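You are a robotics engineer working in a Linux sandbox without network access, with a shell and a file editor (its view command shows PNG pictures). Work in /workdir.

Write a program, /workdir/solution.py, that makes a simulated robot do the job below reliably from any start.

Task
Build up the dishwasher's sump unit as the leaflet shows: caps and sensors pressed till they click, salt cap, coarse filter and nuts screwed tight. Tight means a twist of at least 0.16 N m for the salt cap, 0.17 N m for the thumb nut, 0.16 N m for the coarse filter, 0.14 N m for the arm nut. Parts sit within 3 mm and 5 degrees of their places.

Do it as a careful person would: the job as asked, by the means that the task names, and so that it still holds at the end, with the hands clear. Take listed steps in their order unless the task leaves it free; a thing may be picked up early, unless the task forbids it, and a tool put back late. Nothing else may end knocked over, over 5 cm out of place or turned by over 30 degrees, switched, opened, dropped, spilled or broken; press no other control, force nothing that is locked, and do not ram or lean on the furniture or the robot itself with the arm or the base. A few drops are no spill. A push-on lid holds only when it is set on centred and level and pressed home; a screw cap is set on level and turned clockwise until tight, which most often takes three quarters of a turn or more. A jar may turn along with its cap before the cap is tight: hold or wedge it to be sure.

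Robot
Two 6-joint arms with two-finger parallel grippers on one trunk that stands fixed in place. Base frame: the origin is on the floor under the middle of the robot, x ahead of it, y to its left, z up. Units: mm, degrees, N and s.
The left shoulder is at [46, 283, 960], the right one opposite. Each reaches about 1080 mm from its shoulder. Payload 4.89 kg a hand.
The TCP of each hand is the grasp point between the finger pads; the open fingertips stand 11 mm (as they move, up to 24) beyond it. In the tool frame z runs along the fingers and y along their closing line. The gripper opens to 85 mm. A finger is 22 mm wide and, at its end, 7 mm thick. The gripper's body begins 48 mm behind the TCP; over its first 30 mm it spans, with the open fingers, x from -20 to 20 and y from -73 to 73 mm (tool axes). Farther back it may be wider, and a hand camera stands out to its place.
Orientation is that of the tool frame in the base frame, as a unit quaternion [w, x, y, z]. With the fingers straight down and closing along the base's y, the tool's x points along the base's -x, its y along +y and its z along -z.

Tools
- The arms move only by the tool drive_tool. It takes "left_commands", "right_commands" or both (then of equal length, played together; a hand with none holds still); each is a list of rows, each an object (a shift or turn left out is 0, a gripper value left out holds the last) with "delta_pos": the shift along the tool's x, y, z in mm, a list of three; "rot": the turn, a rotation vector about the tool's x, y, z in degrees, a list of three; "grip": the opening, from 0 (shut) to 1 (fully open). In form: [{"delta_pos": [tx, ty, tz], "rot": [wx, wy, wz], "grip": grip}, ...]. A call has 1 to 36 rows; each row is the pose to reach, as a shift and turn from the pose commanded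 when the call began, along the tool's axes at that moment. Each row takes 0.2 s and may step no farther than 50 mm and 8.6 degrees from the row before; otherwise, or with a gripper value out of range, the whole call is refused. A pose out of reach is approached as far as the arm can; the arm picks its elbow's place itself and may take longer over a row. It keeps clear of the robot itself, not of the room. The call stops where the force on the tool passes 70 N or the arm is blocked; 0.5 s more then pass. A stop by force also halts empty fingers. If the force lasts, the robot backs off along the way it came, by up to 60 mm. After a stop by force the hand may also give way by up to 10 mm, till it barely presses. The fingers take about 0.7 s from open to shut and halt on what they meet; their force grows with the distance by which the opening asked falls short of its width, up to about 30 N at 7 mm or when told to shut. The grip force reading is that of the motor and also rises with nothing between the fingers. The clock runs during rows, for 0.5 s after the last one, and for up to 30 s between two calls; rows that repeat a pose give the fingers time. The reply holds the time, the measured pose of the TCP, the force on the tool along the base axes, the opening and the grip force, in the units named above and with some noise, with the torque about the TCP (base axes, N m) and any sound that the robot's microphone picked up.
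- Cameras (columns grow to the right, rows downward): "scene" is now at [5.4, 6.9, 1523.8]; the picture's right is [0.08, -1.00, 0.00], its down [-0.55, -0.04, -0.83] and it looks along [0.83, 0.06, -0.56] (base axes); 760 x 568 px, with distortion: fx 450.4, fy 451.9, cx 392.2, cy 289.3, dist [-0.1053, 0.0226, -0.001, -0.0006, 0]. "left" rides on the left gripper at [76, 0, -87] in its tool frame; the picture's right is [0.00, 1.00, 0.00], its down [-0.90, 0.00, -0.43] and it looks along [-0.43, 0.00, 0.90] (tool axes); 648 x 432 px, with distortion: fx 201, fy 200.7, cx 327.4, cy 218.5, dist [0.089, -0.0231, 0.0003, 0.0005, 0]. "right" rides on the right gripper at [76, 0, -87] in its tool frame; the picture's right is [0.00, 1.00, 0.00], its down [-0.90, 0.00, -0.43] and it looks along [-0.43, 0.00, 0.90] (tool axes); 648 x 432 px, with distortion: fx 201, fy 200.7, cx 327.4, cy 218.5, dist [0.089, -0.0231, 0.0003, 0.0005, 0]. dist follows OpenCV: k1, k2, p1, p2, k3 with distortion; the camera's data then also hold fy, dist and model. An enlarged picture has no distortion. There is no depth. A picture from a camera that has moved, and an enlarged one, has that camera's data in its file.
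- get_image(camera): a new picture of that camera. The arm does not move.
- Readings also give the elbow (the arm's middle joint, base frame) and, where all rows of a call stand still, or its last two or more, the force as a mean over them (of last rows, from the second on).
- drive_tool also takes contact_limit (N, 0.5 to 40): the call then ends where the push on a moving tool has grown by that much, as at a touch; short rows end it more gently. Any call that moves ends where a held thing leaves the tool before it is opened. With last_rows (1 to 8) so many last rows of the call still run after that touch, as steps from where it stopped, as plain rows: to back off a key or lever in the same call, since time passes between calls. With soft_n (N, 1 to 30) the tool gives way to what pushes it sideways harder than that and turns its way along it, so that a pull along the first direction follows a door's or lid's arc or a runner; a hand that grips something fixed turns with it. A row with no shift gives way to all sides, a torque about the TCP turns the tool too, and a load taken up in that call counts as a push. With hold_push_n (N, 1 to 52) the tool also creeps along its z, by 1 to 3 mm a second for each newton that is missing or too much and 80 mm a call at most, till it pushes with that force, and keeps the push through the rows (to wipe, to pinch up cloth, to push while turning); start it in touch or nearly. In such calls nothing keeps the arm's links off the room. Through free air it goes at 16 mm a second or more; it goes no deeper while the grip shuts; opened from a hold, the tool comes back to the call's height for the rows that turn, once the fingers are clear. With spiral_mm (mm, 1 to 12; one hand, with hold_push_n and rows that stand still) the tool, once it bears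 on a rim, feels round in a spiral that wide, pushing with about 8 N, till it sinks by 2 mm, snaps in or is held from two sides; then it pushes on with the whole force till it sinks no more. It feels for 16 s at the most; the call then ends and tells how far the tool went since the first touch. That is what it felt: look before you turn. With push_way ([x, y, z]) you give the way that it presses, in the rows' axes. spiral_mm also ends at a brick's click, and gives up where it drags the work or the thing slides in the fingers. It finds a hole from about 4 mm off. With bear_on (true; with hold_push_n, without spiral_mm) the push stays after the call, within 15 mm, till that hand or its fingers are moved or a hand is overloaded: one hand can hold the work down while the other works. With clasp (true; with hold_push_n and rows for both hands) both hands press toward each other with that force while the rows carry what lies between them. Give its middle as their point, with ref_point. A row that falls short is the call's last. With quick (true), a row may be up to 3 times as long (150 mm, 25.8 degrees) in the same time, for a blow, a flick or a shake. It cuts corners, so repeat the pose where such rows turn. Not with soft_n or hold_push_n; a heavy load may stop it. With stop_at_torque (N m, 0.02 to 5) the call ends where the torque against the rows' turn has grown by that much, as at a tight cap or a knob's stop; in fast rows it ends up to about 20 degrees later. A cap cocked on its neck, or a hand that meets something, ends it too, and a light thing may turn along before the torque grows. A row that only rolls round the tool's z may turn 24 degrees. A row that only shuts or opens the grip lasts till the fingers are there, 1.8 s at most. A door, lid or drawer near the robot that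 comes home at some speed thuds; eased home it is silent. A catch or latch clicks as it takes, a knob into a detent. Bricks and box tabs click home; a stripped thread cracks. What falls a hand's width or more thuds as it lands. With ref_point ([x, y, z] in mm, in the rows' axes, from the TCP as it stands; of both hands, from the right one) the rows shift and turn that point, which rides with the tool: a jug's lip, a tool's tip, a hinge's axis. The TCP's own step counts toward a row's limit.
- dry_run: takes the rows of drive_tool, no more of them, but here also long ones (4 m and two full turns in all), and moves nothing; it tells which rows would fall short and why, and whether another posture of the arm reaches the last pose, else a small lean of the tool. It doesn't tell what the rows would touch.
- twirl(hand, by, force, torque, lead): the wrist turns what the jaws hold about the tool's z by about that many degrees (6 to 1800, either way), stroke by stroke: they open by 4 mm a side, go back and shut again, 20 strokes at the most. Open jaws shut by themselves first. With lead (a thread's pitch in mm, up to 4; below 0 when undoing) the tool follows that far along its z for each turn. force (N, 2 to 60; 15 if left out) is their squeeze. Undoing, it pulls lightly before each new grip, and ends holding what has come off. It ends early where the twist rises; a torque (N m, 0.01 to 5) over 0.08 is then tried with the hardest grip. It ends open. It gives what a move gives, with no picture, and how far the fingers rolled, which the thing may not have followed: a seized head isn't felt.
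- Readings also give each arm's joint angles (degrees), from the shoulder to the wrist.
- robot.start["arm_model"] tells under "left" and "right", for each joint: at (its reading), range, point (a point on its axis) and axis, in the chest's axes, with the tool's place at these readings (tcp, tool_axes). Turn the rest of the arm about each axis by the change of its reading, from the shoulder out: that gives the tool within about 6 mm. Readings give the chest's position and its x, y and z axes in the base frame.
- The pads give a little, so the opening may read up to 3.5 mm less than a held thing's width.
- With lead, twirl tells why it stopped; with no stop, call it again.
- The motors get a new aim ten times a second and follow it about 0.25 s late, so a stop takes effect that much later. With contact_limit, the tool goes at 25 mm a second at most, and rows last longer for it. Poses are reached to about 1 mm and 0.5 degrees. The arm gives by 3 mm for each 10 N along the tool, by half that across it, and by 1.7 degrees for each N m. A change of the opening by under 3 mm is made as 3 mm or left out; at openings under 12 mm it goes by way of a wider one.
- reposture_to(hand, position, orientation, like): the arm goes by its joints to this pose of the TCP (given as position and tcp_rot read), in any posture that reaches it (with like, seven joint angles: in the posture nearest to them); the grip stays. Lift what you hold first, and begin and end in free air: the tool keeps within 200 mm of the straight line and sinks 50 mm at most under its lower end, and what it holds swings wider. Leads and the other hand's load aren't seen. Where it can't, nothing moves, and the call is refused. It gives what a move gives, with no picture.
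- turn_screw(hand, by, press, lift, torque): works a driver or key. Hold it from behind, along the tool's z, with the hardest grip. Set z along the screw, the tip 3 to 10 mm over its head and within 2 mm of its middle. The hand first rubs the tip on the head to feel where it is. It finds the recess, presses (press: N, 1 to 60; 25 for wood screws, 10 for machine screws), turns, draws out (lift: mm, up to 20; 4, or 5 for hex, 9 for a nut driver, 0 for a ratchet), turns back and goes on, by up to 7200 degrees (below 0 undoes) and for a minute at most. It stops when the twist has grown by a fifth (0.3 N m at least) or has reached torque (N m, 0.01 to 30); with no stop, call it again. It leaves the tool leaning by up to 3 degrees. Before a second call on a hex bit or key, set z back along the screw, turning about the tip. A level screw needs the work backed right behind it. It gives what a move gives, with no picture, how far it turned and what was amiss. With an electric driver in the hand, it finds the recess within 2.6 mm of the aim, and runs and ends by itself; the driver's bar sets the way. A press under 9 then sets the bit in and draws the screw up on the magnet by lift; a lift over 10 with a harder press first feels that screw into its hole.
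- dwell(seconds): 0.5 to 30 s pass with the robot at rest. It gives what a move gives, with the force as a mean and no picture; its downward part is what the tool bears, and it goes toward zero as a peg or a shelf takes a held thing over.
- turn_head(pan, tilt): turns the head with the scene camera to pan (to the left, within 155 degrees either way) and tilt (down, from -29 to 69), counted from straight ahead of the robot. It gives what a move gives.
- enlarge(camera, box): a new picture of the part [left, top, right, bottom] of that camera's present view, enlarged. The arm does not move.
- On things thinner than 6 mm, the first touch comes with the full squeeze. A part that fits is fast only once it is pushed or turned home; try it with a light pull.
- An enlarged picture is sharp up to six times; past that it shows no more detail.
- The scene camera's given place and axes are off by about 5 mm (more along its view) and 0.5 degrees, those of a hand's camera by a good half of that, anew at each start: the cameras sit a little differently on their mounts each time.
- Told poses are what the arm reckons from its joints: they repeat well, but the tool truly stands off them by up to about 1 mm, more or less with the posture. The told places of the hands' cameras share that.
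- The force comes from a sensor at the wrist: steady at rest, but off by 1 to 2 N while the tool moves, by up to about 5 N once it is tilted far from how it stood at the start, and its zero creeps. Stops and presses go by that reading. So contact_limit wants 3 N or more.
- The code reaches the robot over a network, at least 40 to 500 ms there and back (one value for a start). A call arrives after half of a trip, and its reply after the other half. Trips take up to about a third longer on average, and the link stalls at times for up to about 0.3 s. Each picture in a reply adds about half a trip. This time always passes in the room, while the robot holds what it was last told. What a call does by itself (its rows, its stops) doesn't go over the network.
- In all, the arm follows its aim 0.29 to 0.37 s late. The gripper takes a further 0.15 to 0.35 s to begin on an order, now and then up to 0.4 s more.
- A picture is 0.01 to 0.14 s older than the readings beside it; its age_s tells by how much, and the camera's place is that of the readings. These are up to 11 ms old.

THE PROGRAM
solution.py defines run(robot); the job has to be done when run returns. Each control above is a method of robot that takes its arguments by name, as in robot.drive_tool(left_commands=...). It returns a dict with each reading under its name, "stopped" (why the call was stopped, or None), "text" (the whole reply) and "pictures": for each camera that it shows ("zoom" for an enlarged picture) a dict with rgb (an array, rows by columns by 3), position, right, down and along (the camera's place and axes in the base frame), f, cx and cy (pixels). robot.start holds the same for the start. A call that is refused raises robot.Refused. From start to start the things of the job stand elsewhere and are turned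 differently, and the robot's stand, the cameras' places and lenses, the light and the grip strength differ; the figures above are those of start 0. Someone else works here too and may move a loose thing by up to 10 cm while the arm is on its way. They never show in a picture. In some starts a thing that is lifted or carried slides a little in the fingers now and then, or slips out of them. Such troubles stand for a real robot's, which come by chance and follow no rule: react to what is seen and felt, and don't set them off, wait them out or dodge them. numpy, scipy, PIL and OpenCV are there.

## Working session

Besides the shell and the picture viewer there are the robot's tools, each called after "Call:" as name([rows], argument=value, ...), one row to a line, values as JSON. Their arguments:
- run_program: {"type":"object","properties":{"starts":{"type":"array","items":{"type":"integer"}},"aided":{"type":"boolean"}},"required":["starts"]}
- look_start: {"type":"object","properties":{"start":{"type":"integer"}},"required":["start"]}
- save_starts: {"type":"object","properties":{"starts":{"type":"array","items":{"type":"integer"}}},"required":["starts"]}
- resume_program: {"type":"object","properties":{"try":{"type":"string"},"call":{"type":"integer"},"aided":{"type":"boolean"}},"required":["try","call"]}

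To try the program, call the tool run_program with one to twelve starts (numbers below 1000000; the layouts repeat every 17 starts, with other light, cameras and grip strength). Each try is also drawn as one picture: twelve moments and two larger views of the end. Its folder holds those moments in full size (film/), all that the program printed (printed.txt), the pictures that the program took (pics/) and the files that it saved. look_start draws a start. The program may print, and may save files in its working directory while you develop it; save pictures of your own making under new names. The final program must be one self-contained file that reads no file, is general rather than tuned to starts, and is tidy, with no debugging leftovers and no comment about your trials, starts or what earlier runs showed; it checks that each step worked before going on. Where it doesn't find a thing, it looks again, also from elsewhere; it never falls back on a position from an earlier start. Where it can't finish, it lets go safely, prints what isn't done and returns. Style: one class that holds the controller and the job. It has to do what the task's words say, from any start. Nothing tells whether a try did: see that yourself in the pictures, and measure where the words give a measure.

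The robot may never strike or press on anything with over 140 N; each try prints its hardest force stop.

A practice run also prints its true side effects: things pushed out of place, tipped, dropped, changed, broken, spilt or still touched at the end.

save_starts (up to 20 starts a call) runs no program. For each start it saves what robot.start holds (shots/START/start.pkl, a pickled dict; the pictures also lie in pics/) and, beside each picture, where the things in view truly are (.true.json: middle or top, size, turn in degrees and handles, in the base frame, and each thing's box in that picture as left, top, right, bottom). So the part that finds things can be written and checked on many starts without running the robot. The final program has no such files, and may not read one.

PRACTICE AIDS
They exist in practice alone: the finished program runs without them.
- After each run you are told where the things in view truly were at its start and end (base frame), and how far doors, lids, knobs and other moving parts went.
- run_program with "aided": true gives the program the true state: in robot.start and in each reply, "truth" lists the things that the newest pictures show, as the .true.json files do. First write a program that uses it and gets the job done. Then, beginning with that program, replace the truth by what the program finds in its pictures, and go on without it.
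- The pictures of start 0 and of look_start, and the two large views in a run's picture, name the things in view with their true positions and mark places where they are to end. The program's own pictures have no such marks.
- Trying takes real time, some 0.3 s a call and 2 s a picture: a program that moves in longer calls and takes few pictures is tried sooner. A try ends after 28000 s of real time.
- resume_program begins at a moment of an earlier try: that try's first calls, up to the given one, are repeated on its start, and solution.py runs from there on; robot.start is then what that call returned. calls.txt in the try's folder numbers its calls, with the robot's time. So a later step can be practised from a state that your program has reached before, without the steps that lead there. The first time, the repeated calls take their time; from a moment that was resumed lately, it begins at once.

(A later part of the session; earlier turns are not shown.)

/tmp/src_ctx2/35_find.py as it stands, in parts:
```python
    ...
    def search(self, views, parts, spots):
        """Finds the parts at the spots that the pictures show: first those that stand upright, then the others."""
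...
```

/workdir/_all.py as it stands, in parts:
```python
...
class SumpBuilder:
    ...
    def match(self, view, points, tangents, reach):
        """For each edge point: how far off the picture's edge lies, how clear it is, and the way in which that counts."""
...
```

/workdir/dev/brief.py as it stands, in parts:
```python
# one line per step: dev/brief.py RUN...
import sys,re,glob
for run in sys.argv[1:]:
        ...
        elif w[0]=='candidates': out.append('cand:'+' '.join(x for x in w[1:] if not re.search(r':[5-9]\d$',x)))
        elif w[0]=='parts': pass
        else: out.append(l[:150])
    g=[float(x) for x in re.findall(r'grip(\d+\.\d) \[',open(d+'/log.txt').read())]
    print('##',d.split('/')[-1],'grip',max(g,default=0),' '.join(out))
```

```bash
cd /workdir; free -g | head -2; df -h /workdir | tail -1; du -sh runs; tail -3 runs/018_start24/err.txt; python3 - <<'E'
p='/workdir/dev/brief.py'; s=open(p).read()
s=s.replace("' '.join(out))","'\\n'.join(l[:700] for l in ' '.join(out).split('\\n') if not os.environ.get('K') or re.search(os.environ['K'],l)))").replace('import sys,','import os,sys,')
s=s.replace("        elif w[0]=='parts': pass","        elif w[0]=='parts' or l.endswith('dropped'): pass\n        elif w[0]=='survey': out.append(f'S{w[1]}({w[2]})')\n        elif w[0]=='MISHAP': out.append('M:'+('slip' if 'left the tool' in l else ' '.join(w[2:])[:60]))")
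s=s.replace("if not re.match(r'! \\d+ heard: (snap|click)',l): out.append('!'+l[2:110])","if 'left the tool' not in l and not re.match(r'! \\d+ heard: (snap|click|thud)',l): out.append('!'+l[2:110].replace('tool went since the first touch','')[:50])")
open(p,'w').write(s)
E
K='DROP|M:' python3 dev/brief.py 018_start7 018_start13 018_start15 | sed -E 's/cpu[0-9]+//g; s/ #[0-9]+ t[0-9]+: i p\([^)]*\)//'
```

```text
               total        used        free      shared  buff/cache   available
Mem:               3           0           2           0           0           3
/dev/vda        252G   11G   71G  14% /
9.4G	runs
## 018_start7 grip 0 1 check valve DROP 7/9 [ 62. -108. 14.] c[-0.0] 
3 valve cap DROP 6/12 [ 62. -107. 46.] c[NONE v75] I(cap v77-79 NONE 0.27) S0(v80-91) cand: cand:cap:37 cap:35 cap:35 cap:32 cap:32 cap:30 cap:26 cap:21  I(cap v93-95 NONE 0.10) FORGOT heat probe [96] I(cap v97-99 NONE 0.37) I(cap v101-103 NONE 0.32) I(cap v105-107 NONE 0.26) I(cap v109-111 NONE 0.28) I(cap v113-115 NONE 0.50) I(cap v117-119 NONE 0.27) S1(v120-131) cand: cand:probe:45 probe:39 cap:35 cap:33 cap:32 cap:30 cap:29  I(cap v133-135 t179.7 0.50) I(probe v137-139 t89.8 0.70) I(cap v141-143 t179.7 0.49) p- p(r35 L130 m0) v-3.4 I(cap v147-149 t90.0 0.90) p(r35 L40 m8) v-3.9 i p(r35 L10 m11) v1.5 c[1.4] ok c[0.3] 
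5 soil sensor DROP 4/8 [ -2. 113. 9.] c[NONE v188] I(sensor v190-192 NONE 0.11) S0(v193-204) cand: cand:sensor:25 sensor:23  I(sensor v206-208 t89.5 0.81) I(sensor v210-212 t89.4 0.81) p(l24 L70 m8) v-2.4 i p(l24 L0 m12) v9.4 v1.3 c[1.5] ok c[0.5] 
7 diverter disc DROP 11/14 [13. 42. 20.] c[-0.3] 
9 thumb nut DROP 8/15 [59. 81. 44.] I(nut v257-259 NONE 0.01) S0(v260-271) cand: cand: i p(l24 L10 m10) v10.7 v10.0 v10.7 v7.7 c[6.0] 
10 thumb nut M:slip I(nut v289-291 NONE 0.00) S0(v292-303) cand: cand:nut:49 nut:29 nut:21 nut:21  I(nut v305-307 t44.1 0.72) I(nut v309-311 t44.2 0.73) p(l24 L0 m8) v-1.8 i p(l24 L0 m12) v6.3 c[5.3] 
11 fine filter DROP 6/9 [-36. -63. 9.] c[-0.5] 
13 coarse filter DROP 11/15 [-36. -62. 23.] c[NONE v346] I(filter v348-350 t29.2 0.54) p(r58 L10 m7) v-2.7 i p(r12 L0 m10) v4.2 c[4.1] 
15 spray arm DROP 2/12 [-121. 9. 104.] I(arm v377-379 NONE 0.01) S0(v380-391) cand: cand: i p(l35 L0 m11) v0.0 c[-0.2] 
## 018_start13 grip 0 1 check valve DROP 7/9 [ 62. -108. 13.] c[NONE v60] I(valve v62-64 t59.1 0.63) p(r20 L0 m9) v-0.9 i p(r20 L0 m11) v0.2 c[0.3] 
3 valve cap DROP 11/14 [ 62. -109. 22.] c[1.6] ok c[0.4] 
5 soil sensor DROP 5/8 [ -2. 112. 10.] c[1.0] ok c[0.4] 
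6 salt cap M:the salt cap is not where it was I(cap v122-124 NONE 0.42) S0(v125-136) cand: cand: i p(r48 L10 m11) v6.1 c[6.1] 
7 diverter disc #337 t632: I(disc v147-149 t18.5 0.91) p(l16 L0 m10) v-2.3 i p(l16 L0 m11) DROP 9/12 [13. 42. 20.] c[NONE v159] i p(l16 L0 m11) v-0.2 c[-0.1] 
9 thumb nut DROP 0/14 [ 84. 352. 64.] i p(l24 L10 m11) v6.5 c[6.2] 
11 fine filter DROP 6/9 [-36. -62. 10.] c[-0.2] 
13 coarse filter DROP 10/12 [-36. -62. 23.] c[3.9] 
15 spray arm DROP 2/12 [-123. 9. 104.] I(arm v239-241 NONE 0.09) S0(v242-253) cand: cand: i p(l35 L0 m10) v-1.1 c[-0.5] 
## 018_start15 grip 0 1 check valve DROP 7/9 [ 62. -108. 12.] c[0.3] 
3 valve cap DROP 7/12 [ 63. -109. 45.] c[NONE v75] I(cap v77-79 NONE 0.24) S0(v80-91) cand: cand: i p(r35 L10 m11) v1.5 c[1.4] ok c[0.4] 
5 soil sensor DROP 4/8 [ -3. 112. 10.] c[NONE v121] I(sensor v123-125 NONE 0.08) S0(v126-137) cand: cand:sensor:28  I(sensor v139-141 t89.5 0.79) I(sensor v143-145 t89.5 0.79) p(r24 L40 m5) v-2.8 i p(l24 L0 m12) M:the fingers missed the soil sensor I(sensor v153-155 NONE 0.00) S0(v156-167) cand: cand:sensor:24 sensor:22  I(sensor v169-171 t88.6 0.79) I(sensor v173-175 t88.6 0.80) p(l24 L70 m3) v-0.9 i p(l24 L0 m12) v1.1 c[1.6] ok c[0.4] 
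7 diverter disc DROP 17/22 [11. 42. 41.] c[0.3] 
9 thumb nut DROP 7/31 [-16. 292. 64.] I(nut v220-222 NONE 0.13) S0(v223-234) cand: cand:nut:28 nut:22  I(nut v236-237 t1.3 0.76) I(nut v239-240 t1.3 0.76) p(l24 L20 m6) v-4.2 c[-1.5] 
11 fine filter DROP 2/9 [-47. -97. 24.] I(filter v269-271 NONE 0.13) S0(v272-283) cand: cand: i p(r50 L0 m11) v0.8 c[-0.1] 
13 coarse filter DROP 2/12 [-116. -176. 25.] I(filter v308-310 NONE 0.26) S0(v311-322) cand: cand: i p(r12 L0 m10) v4.2 c[4.5] 
15 spray arm DROP 0/12 [-154. -1. 104.] i p(l35 L10 m3) v-1.3 c[-0.7] tail: cannot open 'runs/018_start24/err.txt' for reading: No such file or directory
```

```bash
cd /workdir; ls; ls src dev runs; wc -l src/*; cat mk.sh
```

```text
__pycache__
_all.py
dev
mk.sh
pics
runs
shots
solution.py
src
start0
t1.py
t2.py
dev:
ba.py
brief.py
cal_cam.pkl
cal_hyb.pkl
cal_tool.pkl
close.pkl
col.py
crop.py
data.py
devbase.py
diag.py
dims.py
ed.py
exp1.py
exp2.py
exp3.py
find1.py
fing.py
full.py
gp.py
inhand.py
lg.sh
lib0.py
mock.py
mont.py
near.py
pm.py
resume.json
sub.py
t3.py
t4.py
t_press.py
torture.py
tq.py
tri.py
vis0.py

runs:
002_start0
003_start9
004_start0
006_start0
006_start11
006_start12
006_start9
007_start11
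008_start11
008_start28
008_start45
008_start62
009_start11
009_start28
009_start45
009_start62
010_start11
011_start28
011_start45
011_start62
012_start11
012_start28
012_start45
012_start62
013_start0
013_start9
014_start1
014_start10
014_start13
014_start16
014_start2
014_start4
014_start5
014_start6
015_start0
015_start11
015_start4
015_start9
016_start18
016_start19
016_start20
016_start23
016_start27
016_start29
016_start33
016_start62
017_start62
018_start13
018_start14
018_start15
018_start22
018_start24
018_start25
018_start30
018_start31
018_start32
018_start5
018_start7
018_start8

src:
00_head.py
10_data.py
20_arm.py
30_see.py
33_base.py
35_find.py
40_plan.py
50_do.py
80_job.py
90_run.py
   65 src/00_head.py
   89 src/10_data.py
  232 src/20_arm.py
  176 src/30_see.py
   99 src/33_base.py
  255 src/35_find.py
  116 src/40_plan.py
  248 src/50_do.py
   65 src/80_job.py
    3 src/90_run.py
 1348 total
#!/bin/bash
cd /workdir
if [ -z "$1" ]; then cat src/[0-9]*.py > solution.py; else cat src/[0-8]*.py dev/devbase.py "$@" > solution.py; fi
python3 -m py_compile solution.py
```

```bash
cd /workdir; cat src/00_head* src/10_data* src/20_arm*
```

```text
"""Builds up the dishwasher's sump unit in the order of its leaflet.

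Lengths are in mm, angles in degrees, and poses are 4 x 4 matrices. A part's frame stands at the
middle of its foot, the sump base's frame at the middle of its top plate.
"""
from itertools import product
from types import SimpleNamespace

import cv2
import numpy as np
from numpy.linalg import inv, norm
from scipy.spatial.transform import Rotation

UP = np.array([0.0, 0.0, 1.0])


def frame(position=(0, 0, 0), turn=(0, 0, 0)):
    """The pose at a position, turned by a rotation vector; lists of either give a list of poses."""
    position, turn = np.broadcast_arrays(np.array(position, float), np.radians(turn))
    pose = np.tile(np.eye(4), position.shape[:-1] + (1, 1))
    pose[..., :3, 3] = position
    pose[..., :3, :3] = Rotation.from_rotvec(turn.copy()).as_matrix()
    return pose


def turn_of(pose):
    return np.degrees(Rotation.from_matrix(pose[..., :3, :3]).as_rotvec())


def tilt_of(pose):
    return np.degrees(np.arccos(np.clip(pose[..., 2, 2], -1, 1)))


def yaw_of(pose):
    return np.degrees(np.arctan2(pose[1, 0] - pose[0, 1], pose[0, 0] + pose[1, 1]))


def placed(pose, points):
    return np.asarray(points) @ np.swapaxes(pose[..., :3, :3], -1, -2) + (
        pose[..., None, :3, 3] if np.ndim(points) > 1 else pose[..., :3, 3])


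def unit(vectors):
    return vectors / (norm(vectors, axis=-1, keepdims=True) + 1e-12)


def lattice(length, breadth, step):
    """Level shifts `step` apart, up to `length` along x and `breadth` along y either way."""
    return np.array([(x, y, 0.0) for x in np.arange(-length, length + 0.01, step) for y in np.arange(-breadth, breadth + 0.01, step)])


def tint(rgb):
    """Colours as the logarithms of red to green, of blue to green and of brightness."""
    red, green, blue = np.moveaxis(np.log(rgb + 8), -1, 0)
    return np.stack([red - green, blue - green, (red + green + blue) / 3], -1)


def solid(*tubes, bevel=0, boxes=(), lines=()):
    """A shape of upright tubes (radius, foot, top, bore, x, y) and boxes. The first tube's top may bear a bevel;
    lines, if any, are the edges seen in place of those of the boxes."""
    return SimpleNamespace(tubes=np.array([tuple(tube) + (0,) * (6 - len(tube)) for tube in tubes], float).reshape(-1, 6),
                           bevel=bevel, boxes=np.array(boxes, float).reshape(-1, 6),
                           lines=np.array(lines, float).reshape(-1, 2, 3))


def grip(width, height, depth, key=None, aside=0):
    """A way to hold a part: across `width` at a `height`, the fingertips up to `depth` past that point.
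    `key` is the bearing that the hand must have where the part isn't round there."""
    return SimpleNamespace(width=width, point=np.array([0.0, aside, height]), depth=depth, key=key)


def kind(colour, shape, grips, entry, fixing='set', pitch=0, twist=0, keyed=False, carrier=None):
    """A kind of part. Its colour is that of its first tube, as a tint against the base's plate.
    It first meets its seat `entry` above its place; a screwed part is tight at `twist` (N m)."""
    tubes = shape.tubes
    radius, foot, top, bore = tubes[0, :4]
    angles, ring = np.radians(np.arange(0, 360, 20)), (radius + bore) / 2 if bore else 0.62 * radius
    body = np.column_stack([ring * np.cos(angles), ring * np.sin(angles), foot + (top - foot) * np.resize((0.3, 0.8), 18)])
    limbs = [(x, y, z) for _, foot, top, bore, x, y in tubes[1:] if top > foot and bore < 5
             for z in np.linspace(foot, top, 6)[1:-1]]
    length = max(abs(tubes[:, 4:]).max(), abs(shape.boxes[:, :4]).max(initial=0))
    return SimpleNamespace(
        colour=np.array(colour), shape=shape, grips=grips, entry=entry, fixing=fixing, pitch=pitch, twist=twist, keyed=keyed,
        carrier=carrier, core=solid(*[tube for tube in tubes if not tube[4:].any()], bevel=shape.bevel), radius=radius,
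        body=body, middle=body.mean(0), limbs=np.reshape(limbs, (-1, 3)), length=length, round=not length,
        height=max(tubes[:, 2].max() + shape.bevel, shape.boxes[:, 5].max(initial=0)), stands=tubes[tubes[:, 1] < 2, 0].max() > 5)


BASE = solid((7.15, 0, 0, 0, -2, 112), (4.12, 0, 0, 0, 60, 112), (25.3, 0, 0, 0, -36, -62),
             (5.37, 0, 0, 0, -4, 42.2), (5.37, 0, 0, 0, 19.65, 28), (5.37, 0, 0, 0, 20.2, 55.7),
             (17.55, 0, 5.85, 14.5, -66, 110), (3, 0, 21, 0, -66, 110), (3, 0, 10, 0, 12, 42),
             (2.9, 0, 29, 0, -38, 42), (2.9, 0, 29, 0, 62, 42),
             (19, 0, 10.85, 15, 62, -35), (13, 0, 3, 10.35, 62, -108), boxes=[(-98, 98, -140, 140, -60, 0)],
             lines=[[(98 * i, 140 * j, 0), (98 * j, -140 * i, 0)] for i in (1, -1) for j in (1, -1)])
MAT, TABLE, MAT_COLOUR = -60.0, -68.0, (-0.24, 0.24)
STAND = solid(boxes=[(-104, 104, -150, 150, MAT, MAT + 6), (-98, 98, -140, 140, MAT, 0)])
BENCH = solid((12, MAT, MAT + 17, 0, 5, 185), (9, MAT, MAT + 22, 0, -45, 185), (11, MAT, MAT + 1, 0, 5, 360),
              boxes=[(-185, 104, -409.5, 409.5, TABLE, MAT)])

WING = [(17, 15), (18, 60), (9.5, 135)]

KINDS = {
    'float': kind((0.03, -0.79, 0), solid((14, 0.4, 19, 3)), [grip(28, 13, 5.5)], 21),
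    'check valve': kind((0.89, -0.06, -0.8), solid((10, 0, 23.7), (6, 24.7, 24.7), bevel=1),
                        [grip(20, 21, 2.7), grip(20, 12, 5)], 17),
    'float dome': kind((0.03, -0.02, -0.9), solid((21.5, 0.3, 31.8), (18, 0.3, 0.3), bevel=1.2), [grip(43, 22, 10)], 21, 'click'),
    'valve cap': kind((-0.02, 0, 0.4), solid((17.5, 0.5, 18.1), (13.5, 0.5, 0.5), bevel=1.3), [grip(35, 11, 7)], 12, 'click'),
    'heat probe': kind((-0.4, -0.43, -0.6), solid((9, 22.3, 39.2), (3.8, 1, 22.3), (5, 40.2, 40.2, 3.3), bevel=1),
                       [grip(18, 32, 7), grip(7.6, 5, 4)], 22, 'click'),
    'soil sensor': kind((0.42, -0.74, -0.2), solid((12, 17, 33.8), (7, 0, 17), (5, 34.8, 34.8, 3.3), bevel=1),
                        [grip(24, 26.5, 7)], 17, 'click'),
    'salt cap': kind((-0.26, 0.33, -0.1), solid((24, 0, 18.8), (19.7, 0, 0), bevel=1.2), [grip(48, 11, 7)], 10, 'screw', 4, 0.16),
    'diverter disc': kind((-0.57, 0, -0.3), solid((26, 0, 4), (8, 4, 15, 3.3), (5.3, 4, 4, 0, 0, 17), (5.3, 4, 4, 0, 0, -17)),
                          [grip(16, 10.5, 5), grip(52, 2, 1)], 10, keyed=True),
    'diverter cover': kind((0, -0.02, 0.25), solid((33, 0, 18.8), (14, 18.8, 47), (8, 47, 69.3), (3, 69.3, 82),
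                                                   (9, 0, 20, 3.4, 50, 0), (9, 0, 20, 3.4, -50, 0), bevel=1.2),
                           [grip(28, 36, 10), grip(16, 60, 8)], 29, keyed=True),
    'thumb nut': kind((0.1, -0.65, -0.1), solid((12.3, 5, 14.6, 3.4), (7.5, 0, 5, 3.4), bevel=0.5),
                      [grip(24, 9.5, 6)], 9, 'screw', 1, 0.17),
    'fine filter': kind((-0.04, 0.04, -0.7), solid((24.6, 0, 50, 21), (25.1, 50, 58.2, 21)),
                        [grip(50, 54, 5), grip(49, 25, 5)], 48),
    'steel screen': kind((0, -0.04, 0.1), solid((50, 0, 2.7, 25.6), (29, 2.7, 12.7, 25.6)), [grip(58, 8, 4.1)], 9),
    'coarse filter': kind((-0.26, 0.29, -0.3),
                          solid((29, 40, 43.8), (18.7, 1.2, 40), boxes=[(-23.2, 23.2, -5.8, 5.8, 43.8, 58.3)]),
                          [grip(12, 52, 6.5, 0), grip(58, 42, 6)], 40, 'screw', 6, 0.16),
    'bearing ring': kind((0.85, -0.08, -0.4), solid((15, 0, 8.1, 9.3)), [grip(30, 4.5, 3)], 35, carrier='diverter cover'),
    'spray arm': kind((-0.03, 0.02, 0.4),
                      solid((22, 0, 16.3, 8.5), boxes=[(-17, 17, -75, 75, 1, 12), (-10, 10, -139, 139, 1, 12)],
                            lines=[[(x * i, y * j, 12.1) for x, y in WING[k:k + 2]]
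                                   for i in (1, -1) for j in (1, -1) for k in (0, 1)]),
                      [grip(35, 6.5, 4, 90, 38), grip(35, 6.5, 4, 90, -38)], 27, keyed=True, carrier='diverter cover'),
    'arm nut': kind((0.02, 0, -1.1), solid((14, 0.5, 16.4), (3.5, 0.5, 0.5), bevel=1.2),
                    [grip(28, 10, 7)], 11, 'screw', 1, 0.14, carrier='diverter cover'),
}

# The leaflet's order, with the place of each part's foot on the base.
STEPS = [
    ('float', -66, 110, 0), ('check valve', 62, -108, -14), ('float dome', -66, 110, 0), ('valve cap', 62, -108, 0),
    ('heat probe', 60, 112, -22), ('soil sensor', -2, 112, -17), ('salt cap', 62, -35, 0),
    ('diverter disc', 12, 42, 0), ('diverter cover', 12, 42, 0), ('thumb nut', 62, 42, 20), ('thumb nut', -38, 42, 20),
    ('fine filter', -36, -62, -48), ('steel screen', -36, -62, 0), ('coarse filter', -36, -62, -27),
    ('bearing ring', 12, 42, 47.5), ('spray arm', 12, 42, 55.5), ('arm nut', 12, 42, 71.5),
]

# How high above its place a part stands when it has just been set on.
SET_ON = {'set': 0.0, 'click': 1.3, 'screw': 6.5}

SIDES = {'left': 1, 'right': -1}
DOWN = frame(turn=(0, 180, 0))
CAMERA = frame((76, 0, -87), (0, -25.5, 0)) @ frame(turn=(0, 0, 90))
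BEARINGS = np.arange(0, 360, 10)
TILTS = (0, 15, 30, 45, 60, 75, 90, 105, 180)
OPEN, STRETCH, ROLL, GLARE = 85.0, 805.0, 168.0, 5.45

class SumpBuilder:
    """Drives the two arms, finds the parts with the hand cameras and fits them to the base."""

    def __init__(self, robot):
        self.robot = robot
        self.state = robot.start
        self.lens = {hand: robot.start['pictures'][hand] for hand in SIDES}
        self.shoulder = {hand: np.add(robot.start['arm_model'][hand]['point'][0], robot.start['chest position'])
                         for hand in SIDES}
        self.mount = {hand: CAMERA for hand in SIDES}
        self.bias = {hand: np.zeros(3) for hand in SIDES}
        self.drift = {hand: np.zeros(3) for hand in SIDES}
        self.aimed = {hand: self.told(hand) for hand in SIDES}
        self.held = {hand: None for hand in SIDES}
        self.grey = {}
        self.clicks = 0
        self.base = self.bench = None
        self.parts = [SimpleNamespace(name=name, kind=KINDS[name], place=frame(place), pose=None, plan=None,
                                      on_seat=False, fast=False, done=False) for name, *place in STEPS]

    # ---- Readings and moves

    def call(self, control, **arguments):
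        self.state = {**self.state, **getattr(self.robot, control)(**arguments)}
        self.clicks += 'snap' in self.state['text'] or 'click' in self.state['text']
        return self.state

    def told(self, hand):
        w, x, y, z = self.state[hand + '_tcp_rot']
        return frame(self.state[hand + '_position'], Rotation.from_quat([x, y, z, w]).as_rotvec(degrees=True))

    def tool(self, hand):
        """The tool's pose in the frame in which the hand's camera sees things."""
        return frame(self.drift[hand] + self.bias[hand]) @ self.told(hand)

    def width(self, hand):
        return self.state[hand + '_width']

    def linkage(self, hand, position, along):
        """The outward axis of the wrist, the arm's lateral axis and the forearm's end for a tool position and axis."""
        wrist = position - 242 * along - self.shoulder[hand]
        heading = np.arctan2(wrist[..., 1], wrist[..., 0]) + SIDES[hand] * np.arcsin(
            134 / np.maximum(np.hypot(wrist[..., 0], wrist[..., 1]), 135))
        lateral = np.stack([-np.sin(heading), np.cos(heading), 0 * heading], -1)
        outward = unit(np.cross(along, lateral))
        return outward, lateral, wrist - 100 * outward + SIDES[hand] * 134 * lateral

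    def posture(self, hand, poses):
        """How far the arm is stretched at these poses, and the roll of its wrist."""
        outward, _, forearm = self.linkage(hand, poses[..., :3, 3], poses[..., :3, 2])
        roll = np.arctan2(-(outward * poses[..., :3, 1]).sum(-1), -(outward * poses[..., :3, 0]).sum(-1))
        return norm(forearm, axis=-1), np.degrees(roll)

    def reaches(self, hand, poses):
        stretch, roll = self.posture(hand, poses)
        outward, lateral, _ = self.linkage(hand, poses[..., :3, 3], poses[..., :3, 2])
        return ((stretch < STRETCH) & (abs(roll) < ROLL) & (abs((lateral * poses[..., :3, 2]).sum(-1)) < 0.88)
                & (outward[..., 2] > -0.8))

    def within_reach(self, hand, pose):
        """The pose, drawn toward the shoulder as far as the arm needs."""
        while self.posture(hand, pose)[0] > STRETCH:
            pose = frame(3 * unit((self.shoulder[hand] - pose[:3, 3]) * (1, 1, 0))) @ pose
        return pose

    def leg(self, hand, start, end, step=45):
        """Poses a row apart on a straight line, along which the wrist rolls evenly and so stays in its range."""
        rolls = np.radians(self.posture(hand, np.array([start, end]))[1])
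        count = max(1, int(np.ceil(norm(end[:3, 3] - start[:3, 3]) / step)))
        while True:
            share = np.linspace(0, 1, count + 1)[:, None]
            position = start[:3, 3] + share * (end[:3, 3] - start[:3, 3])
            along = unit(start[:3, 2] + share * (end[:3, 2] - start[:3, 2]))
            outward = self.linkage(hand, position, along)[0]
            roll = rolls[0] + share * (rolls[1] - rolls[0])
            across = np.cross(along, outward) * np.sin(roll) - outward * np.cos(roll)
            poses = frame(position)
            poses[:, :3, :3] = np.stack([across, np.cross(along, across), along], -1)
            if norm(turn_of(inv(poses[:-1]) @ poses[1:]), axis=1).max() < 8.2:
                return list(poses[1:])
            count += 1

    def drive(self, hand, poses, openings=None, **options):
        """Plays the poses as rows. Tells whether a touch or twist that was asked for ended them; raises at any other stop."""
        poses = frame(-self.drift[hand] - self.bias[hand]) @ np.array(poses)
        openings = np.broadcast_to(np.nan if openings is None else openings, len(poses))
        while len(poses):
            steps = inv(self.aimed[hand]) @ poses[:36]
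            turns = turn_of(steps)
            count = np.argmax(np.append(norm(turns, axis=1) > 170, True))
            rows = [{'delta_pos': step[:3, 3].tolist(), 'rot': turn.tolist()} for step, turn in zip(steps, turns[:count])]
            for row, opening in zip(rows, openings):
                if not np.isnan(opening):
                    row['grip'] = float(np.clip(opening / OPEN, 0, 1))
            reply = self.call('drive_tool', **{hand + '_commands': rows}, **options)
            stopped, miss = reply['stopped'], inv(poses[count - 1]) @ self.told(hand)
            miss = max(norm(miss[:3, 3]), norm(turn_of(miss)))
            self.aimed[hand] = self.told(hand) if stopped or miss > 2.5 else poses[count - 1]
            if stopped and ('asked' in stopped or 'spiral_mm' in options):
                return True
            if stopped or (miss > 2.5 and 'out of reach' in reply['text']):
                raise RuntimeError('the %s hand stopped short: %s' % (hand, stopped or 'out of reach'))
            poses, openings = poses[count:], openings[count:]
        return False

    def aim(self, hand):
        """The pose that the tool was last told to reach."""
        return frame(self.drift[hand] + self.bias[hand]) @ self.aimed[hand]

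    def move(self, hand, goal, step=45, **options):
        return self.drive(hand, self.leg(hand, self.aim(hand), goal, step), **options)

    def shift(self, hand, vector, step=45, **options):
        count = max(1, int(np.ceil(norm(vector) / step)))
        return self.drive(hand, frame(np.outer(np.arange(1, count + 1) / count, vector)) @ self.aim(hand), **options)

    def set_fingers(self, hand, opening):
        self.drive(hand, [self.aim(hand)], opening)

    # ---- Room for the hands

    @staticmethod
    def fingertip(width):
        """How far the fingertips stand beyond the TCP."""
        return np.sqrt(57.5 ** 2 - (width / 2 - 5.7) ** 2) - 33

    def hand_balls(self, width, opening):
        """The gripper as balls (x, y, z, radius), as wide as `opening` and as long as when shut on `width`."""
        tip, half = self.fingertip(width), opening / 2
        finger = [(x, half + 3.75, tip - z, 3.75) for x in (-7.5, -2.5, 2.5, 7.5) for z in (3.75, 9, 15, 22, 30)]
        finger += [(x, half + 9.5, tip - z, 4) for x in (-6, 0, 6) for z in (10, 17, 24, 32)]
        finger += [(x, half + y, tip - z, 6) for x in (-13, 0, 13) for y, z in ((6, 45), (15, 46))]
        joint, crank = np.array([half + 25.3, tip - 51]), np.array([min(62, 53.5 + 0.35 * half), -64 - 0.53 * half])
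        finger += [(x, *(joint + share * (crank - joint)), 5.2) for x in (-8.5, 0, 8.5) for share in np.linspace(0, 1, 6)]
        finger += [(x, (half + 20) / 2, tip / 2 - 60, 7) for x in (-13, 13)] + [(x, 14, -76, 8) for x in (-13, 13)]
        finger += [(0, 12, -61, 14), (0, 26, -80, 16), (0, 45, -80, 13)]
        finger += [(x, 4, z, 11) for x in (76, 88) for z in (-90, -102)] + [(-42, 8, z, 12) for z in (-89, -108)]
        finger += [(26 * np.cos(a), 26 * np.sin(a), -109, 13) for a in np.radians(np.arange(15, 180, 30))]
        body = [(0, 0, -z, 39) for z in (135, 160, 185)] + [(0, 0, -242, 62), (50, 0, -112, 13), (65, 0, -106, 13)]
        return np.array(finger + [(x, -y, z, r) for x, y, z, r in finger] + body)

    @staticmethod
    def hull(shape, gap=7.0):
        """Points on the rims and corners of a shape."""
        points = []
        for radius, foot, top, _, x, y in shape.tubes:
            angles = np.linspace(0, 2 * np.pi, max(6, int(2 * np.pi * radius / gap)), endpoint=False)
            points += [(x + radius * np.cos(a), y + radius * np.sin(a), z) for a in angles
                       for z in np.linspace(foot, top, 2 + int((top - foot) / gap / 2)) if top > foot]
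        for x0, x1, y0, y1, z0, z1 in shape.boxes:
            points += [(x, y, z) for x in np.linspace(x0, x1, 2 + int((x1 - x0) / gap / 2))
                       for y in np.linspace(y0, y1, 2 + int((y1 - y0) / gap / 2)) for z in (z0, z1)]
        return np.array(points)

    def columns(self, shape, pose):
        """A thing as columns (x, y, half length, half width, radius, top) in the base's frame."""
        pose = inv(self.base) @ pose
        if tilt_of(pose) > 5:
            return [(x, y, 0, 0, 2, z + 1) for x, y, z in placed(pose, self.hull(shape))]
        found = []
        for radius, foot, top, _, x, y in shape.tubes[shape.tubes[:, 2] > shape.tubes[:, 1]]:
            x, y, z = placed(pose, (x, y, top + shape.bevel))
            found.append((x, y, 0, 0, radius, z))
        if len(shape.boxes) and shape is not BASE and shape is not BENCH:
            corners = placed(pose, self.hull(SimpleNamespace(tubes=(), boxes=shape.boxes)))
            found += [(x, y, 0, 0, 3, z) for x, y, z in corners[1::2]]
        return found

    def obstacles(self, without=None):
        """Table, mat and base, the strips behind and beside the mat where leaflet and rag stand, and the parts."""
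        x, y, _ = placed(inv(self.base), self.bench[:3, 3])
        found = [(0, 0, 2000, 2000, 0, TABLE), (x - 40.5, y, 144.5, 409.5, 0, MAT), (0, 0, 98, 140, 0, 0),
                 (0, 0, 104, 150, 0, MAT + 6), (x + 360, y, 200, 480, 0, 60), (x + 380, y, 200, 480, 0, 190),
                 (x, y - 710, 300, 200, 0, TABLE + 45)] + self.columns(BASE, self.base) + self.columns(BENCH, self.bench)
        for part in self.parts:
            if part is not without and part.pose is not None:
                found += self.columns(part.kind.shape, part.pose)
        return np.array(found)

    def clearance(self, hand, poses, balls, obstacles, most=8.0):
        """The gap around the hand at each pose. Heights are known best, so a gap below counts 2.5 times."""
        outward, lateral, _ = self.linkage(hand, poses[:, :3, 3], poses[:, :3, 2])
        knuckle = poses[:, :3, 3] - 242 * poses[:, :3, 2] - 100 * outward
        centres = np.concatenate([placed(poses, balls[:, :3]), knuckle[:, None],
                                  (knuckle + SIDES[hand] * 127 * lateral)[:, None]], 1)
        points = placed(inv(self.base), centres.reshape(-1, 3)).astype(np.float32)
        radii = np.tile(np.append(balls[:, 3], (62, 62)), len(poses)).astype(np.float32)
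        order = np.argsort(points[:, 2] - radii)
        (x, y, z), radii = points[order].T.copy(), radii[order]
        lowest, gaps = z - radii, np.full(len(z), most, np.float32)
        reach = obstacles[:, 2:4] + obstacles[:, 4:5] + 70 + most
        within = (obstacles[:, :2] + reach > points[:, :2].min(0)) & (obstacles[:, :2] - reach < points[:, :2].max(0))
        for cx, cy, length, breadth, radius, top in obstacles[within.all(1)].astype(np.float32):
            count = np.searchsorted(lowest, top + most)
            near = np.flatnonzero(abs(y[:count] - cy) < radii[:count] + (breadth + radius + most))
            aside = np.hypot(np.maximum(abs(x[near] - cx) - length, 0), np.maximum(abs(y[near] - cy) - breadth, 0))
            aside, above = np.maximum(aside - radius, 0), np.maximum(z[near] - top, 0)
            distance = np.hypot(aside, above) + 1e-6
            gaps[near] = np.minimum(gaps[near], (distance - radii[near]) * (1 + 1.5 * (above / distance) ** 4))
        gaps[order] = gaps.copy()
        return gaps.reshape(len(poses), -1).min(1)

    def travel(self, hand, goal, opening=None):
        """Goes up, across and down to the goal, high enough for the hand and its load to pass over any loose part."""
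        start, held = self.aim(hand), self.held[hand]
        balls = self.hand_balls(30, max(self.width(hand), opening or 0))
        if held:
            points = placed(inv(held.grasp), self.hull(held.part.kind.shape))
            balls = np.vstack([balls, np.column_stack([points, np.full(len(points), 2)])])
        if self.base is not None:
            tallest = max([part.kind.height for part in self.parts if not part.on_seat], default=0)
            obstacles = np.vstack([self.obstacles(held and held.part), (0, 0, 400, 600, 0, MAT + tallest)])
        for height in min(start[2, 3], goal[2, 3]) + np.arange(0, 320, 20):
            rise, fall = (self.within_reach(hand, frame(UP * max(height - pose[2, 3], 0)) @ pose) for pose in (start, goal))
            across = [self.within_reach(hand, pose) for pose in self.leg(hand, rise, fall, 12)]
            if self.base is None or self.clearance(hand, np.array([rise] + across), balls, obstacles, 30).min() > 20:
                break
        poses = []
        for first, second in ((start, rise), (rise, fall), (fall, goal)):
            if not np.allclose(first, second):
                poses += [self.within_reach(hand, pose) for pose in self.leg(hand, first, second, 40)] + [second]
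        self.drive(hand, poses or [goal], opening)

    def park(self, hand):
        goal = frame((480, SIDES[hand] * 470, 1080)) @ DOWN
        if norm(self.tool(hand)[:3, 3] - goal[:3, 3]) > 30:
            self.travel(hand, goal)

    def use(self, hand):
        """Takes the other hand out of this one's way."""
        self.park('left' if hand == 'right' else 'right')
```

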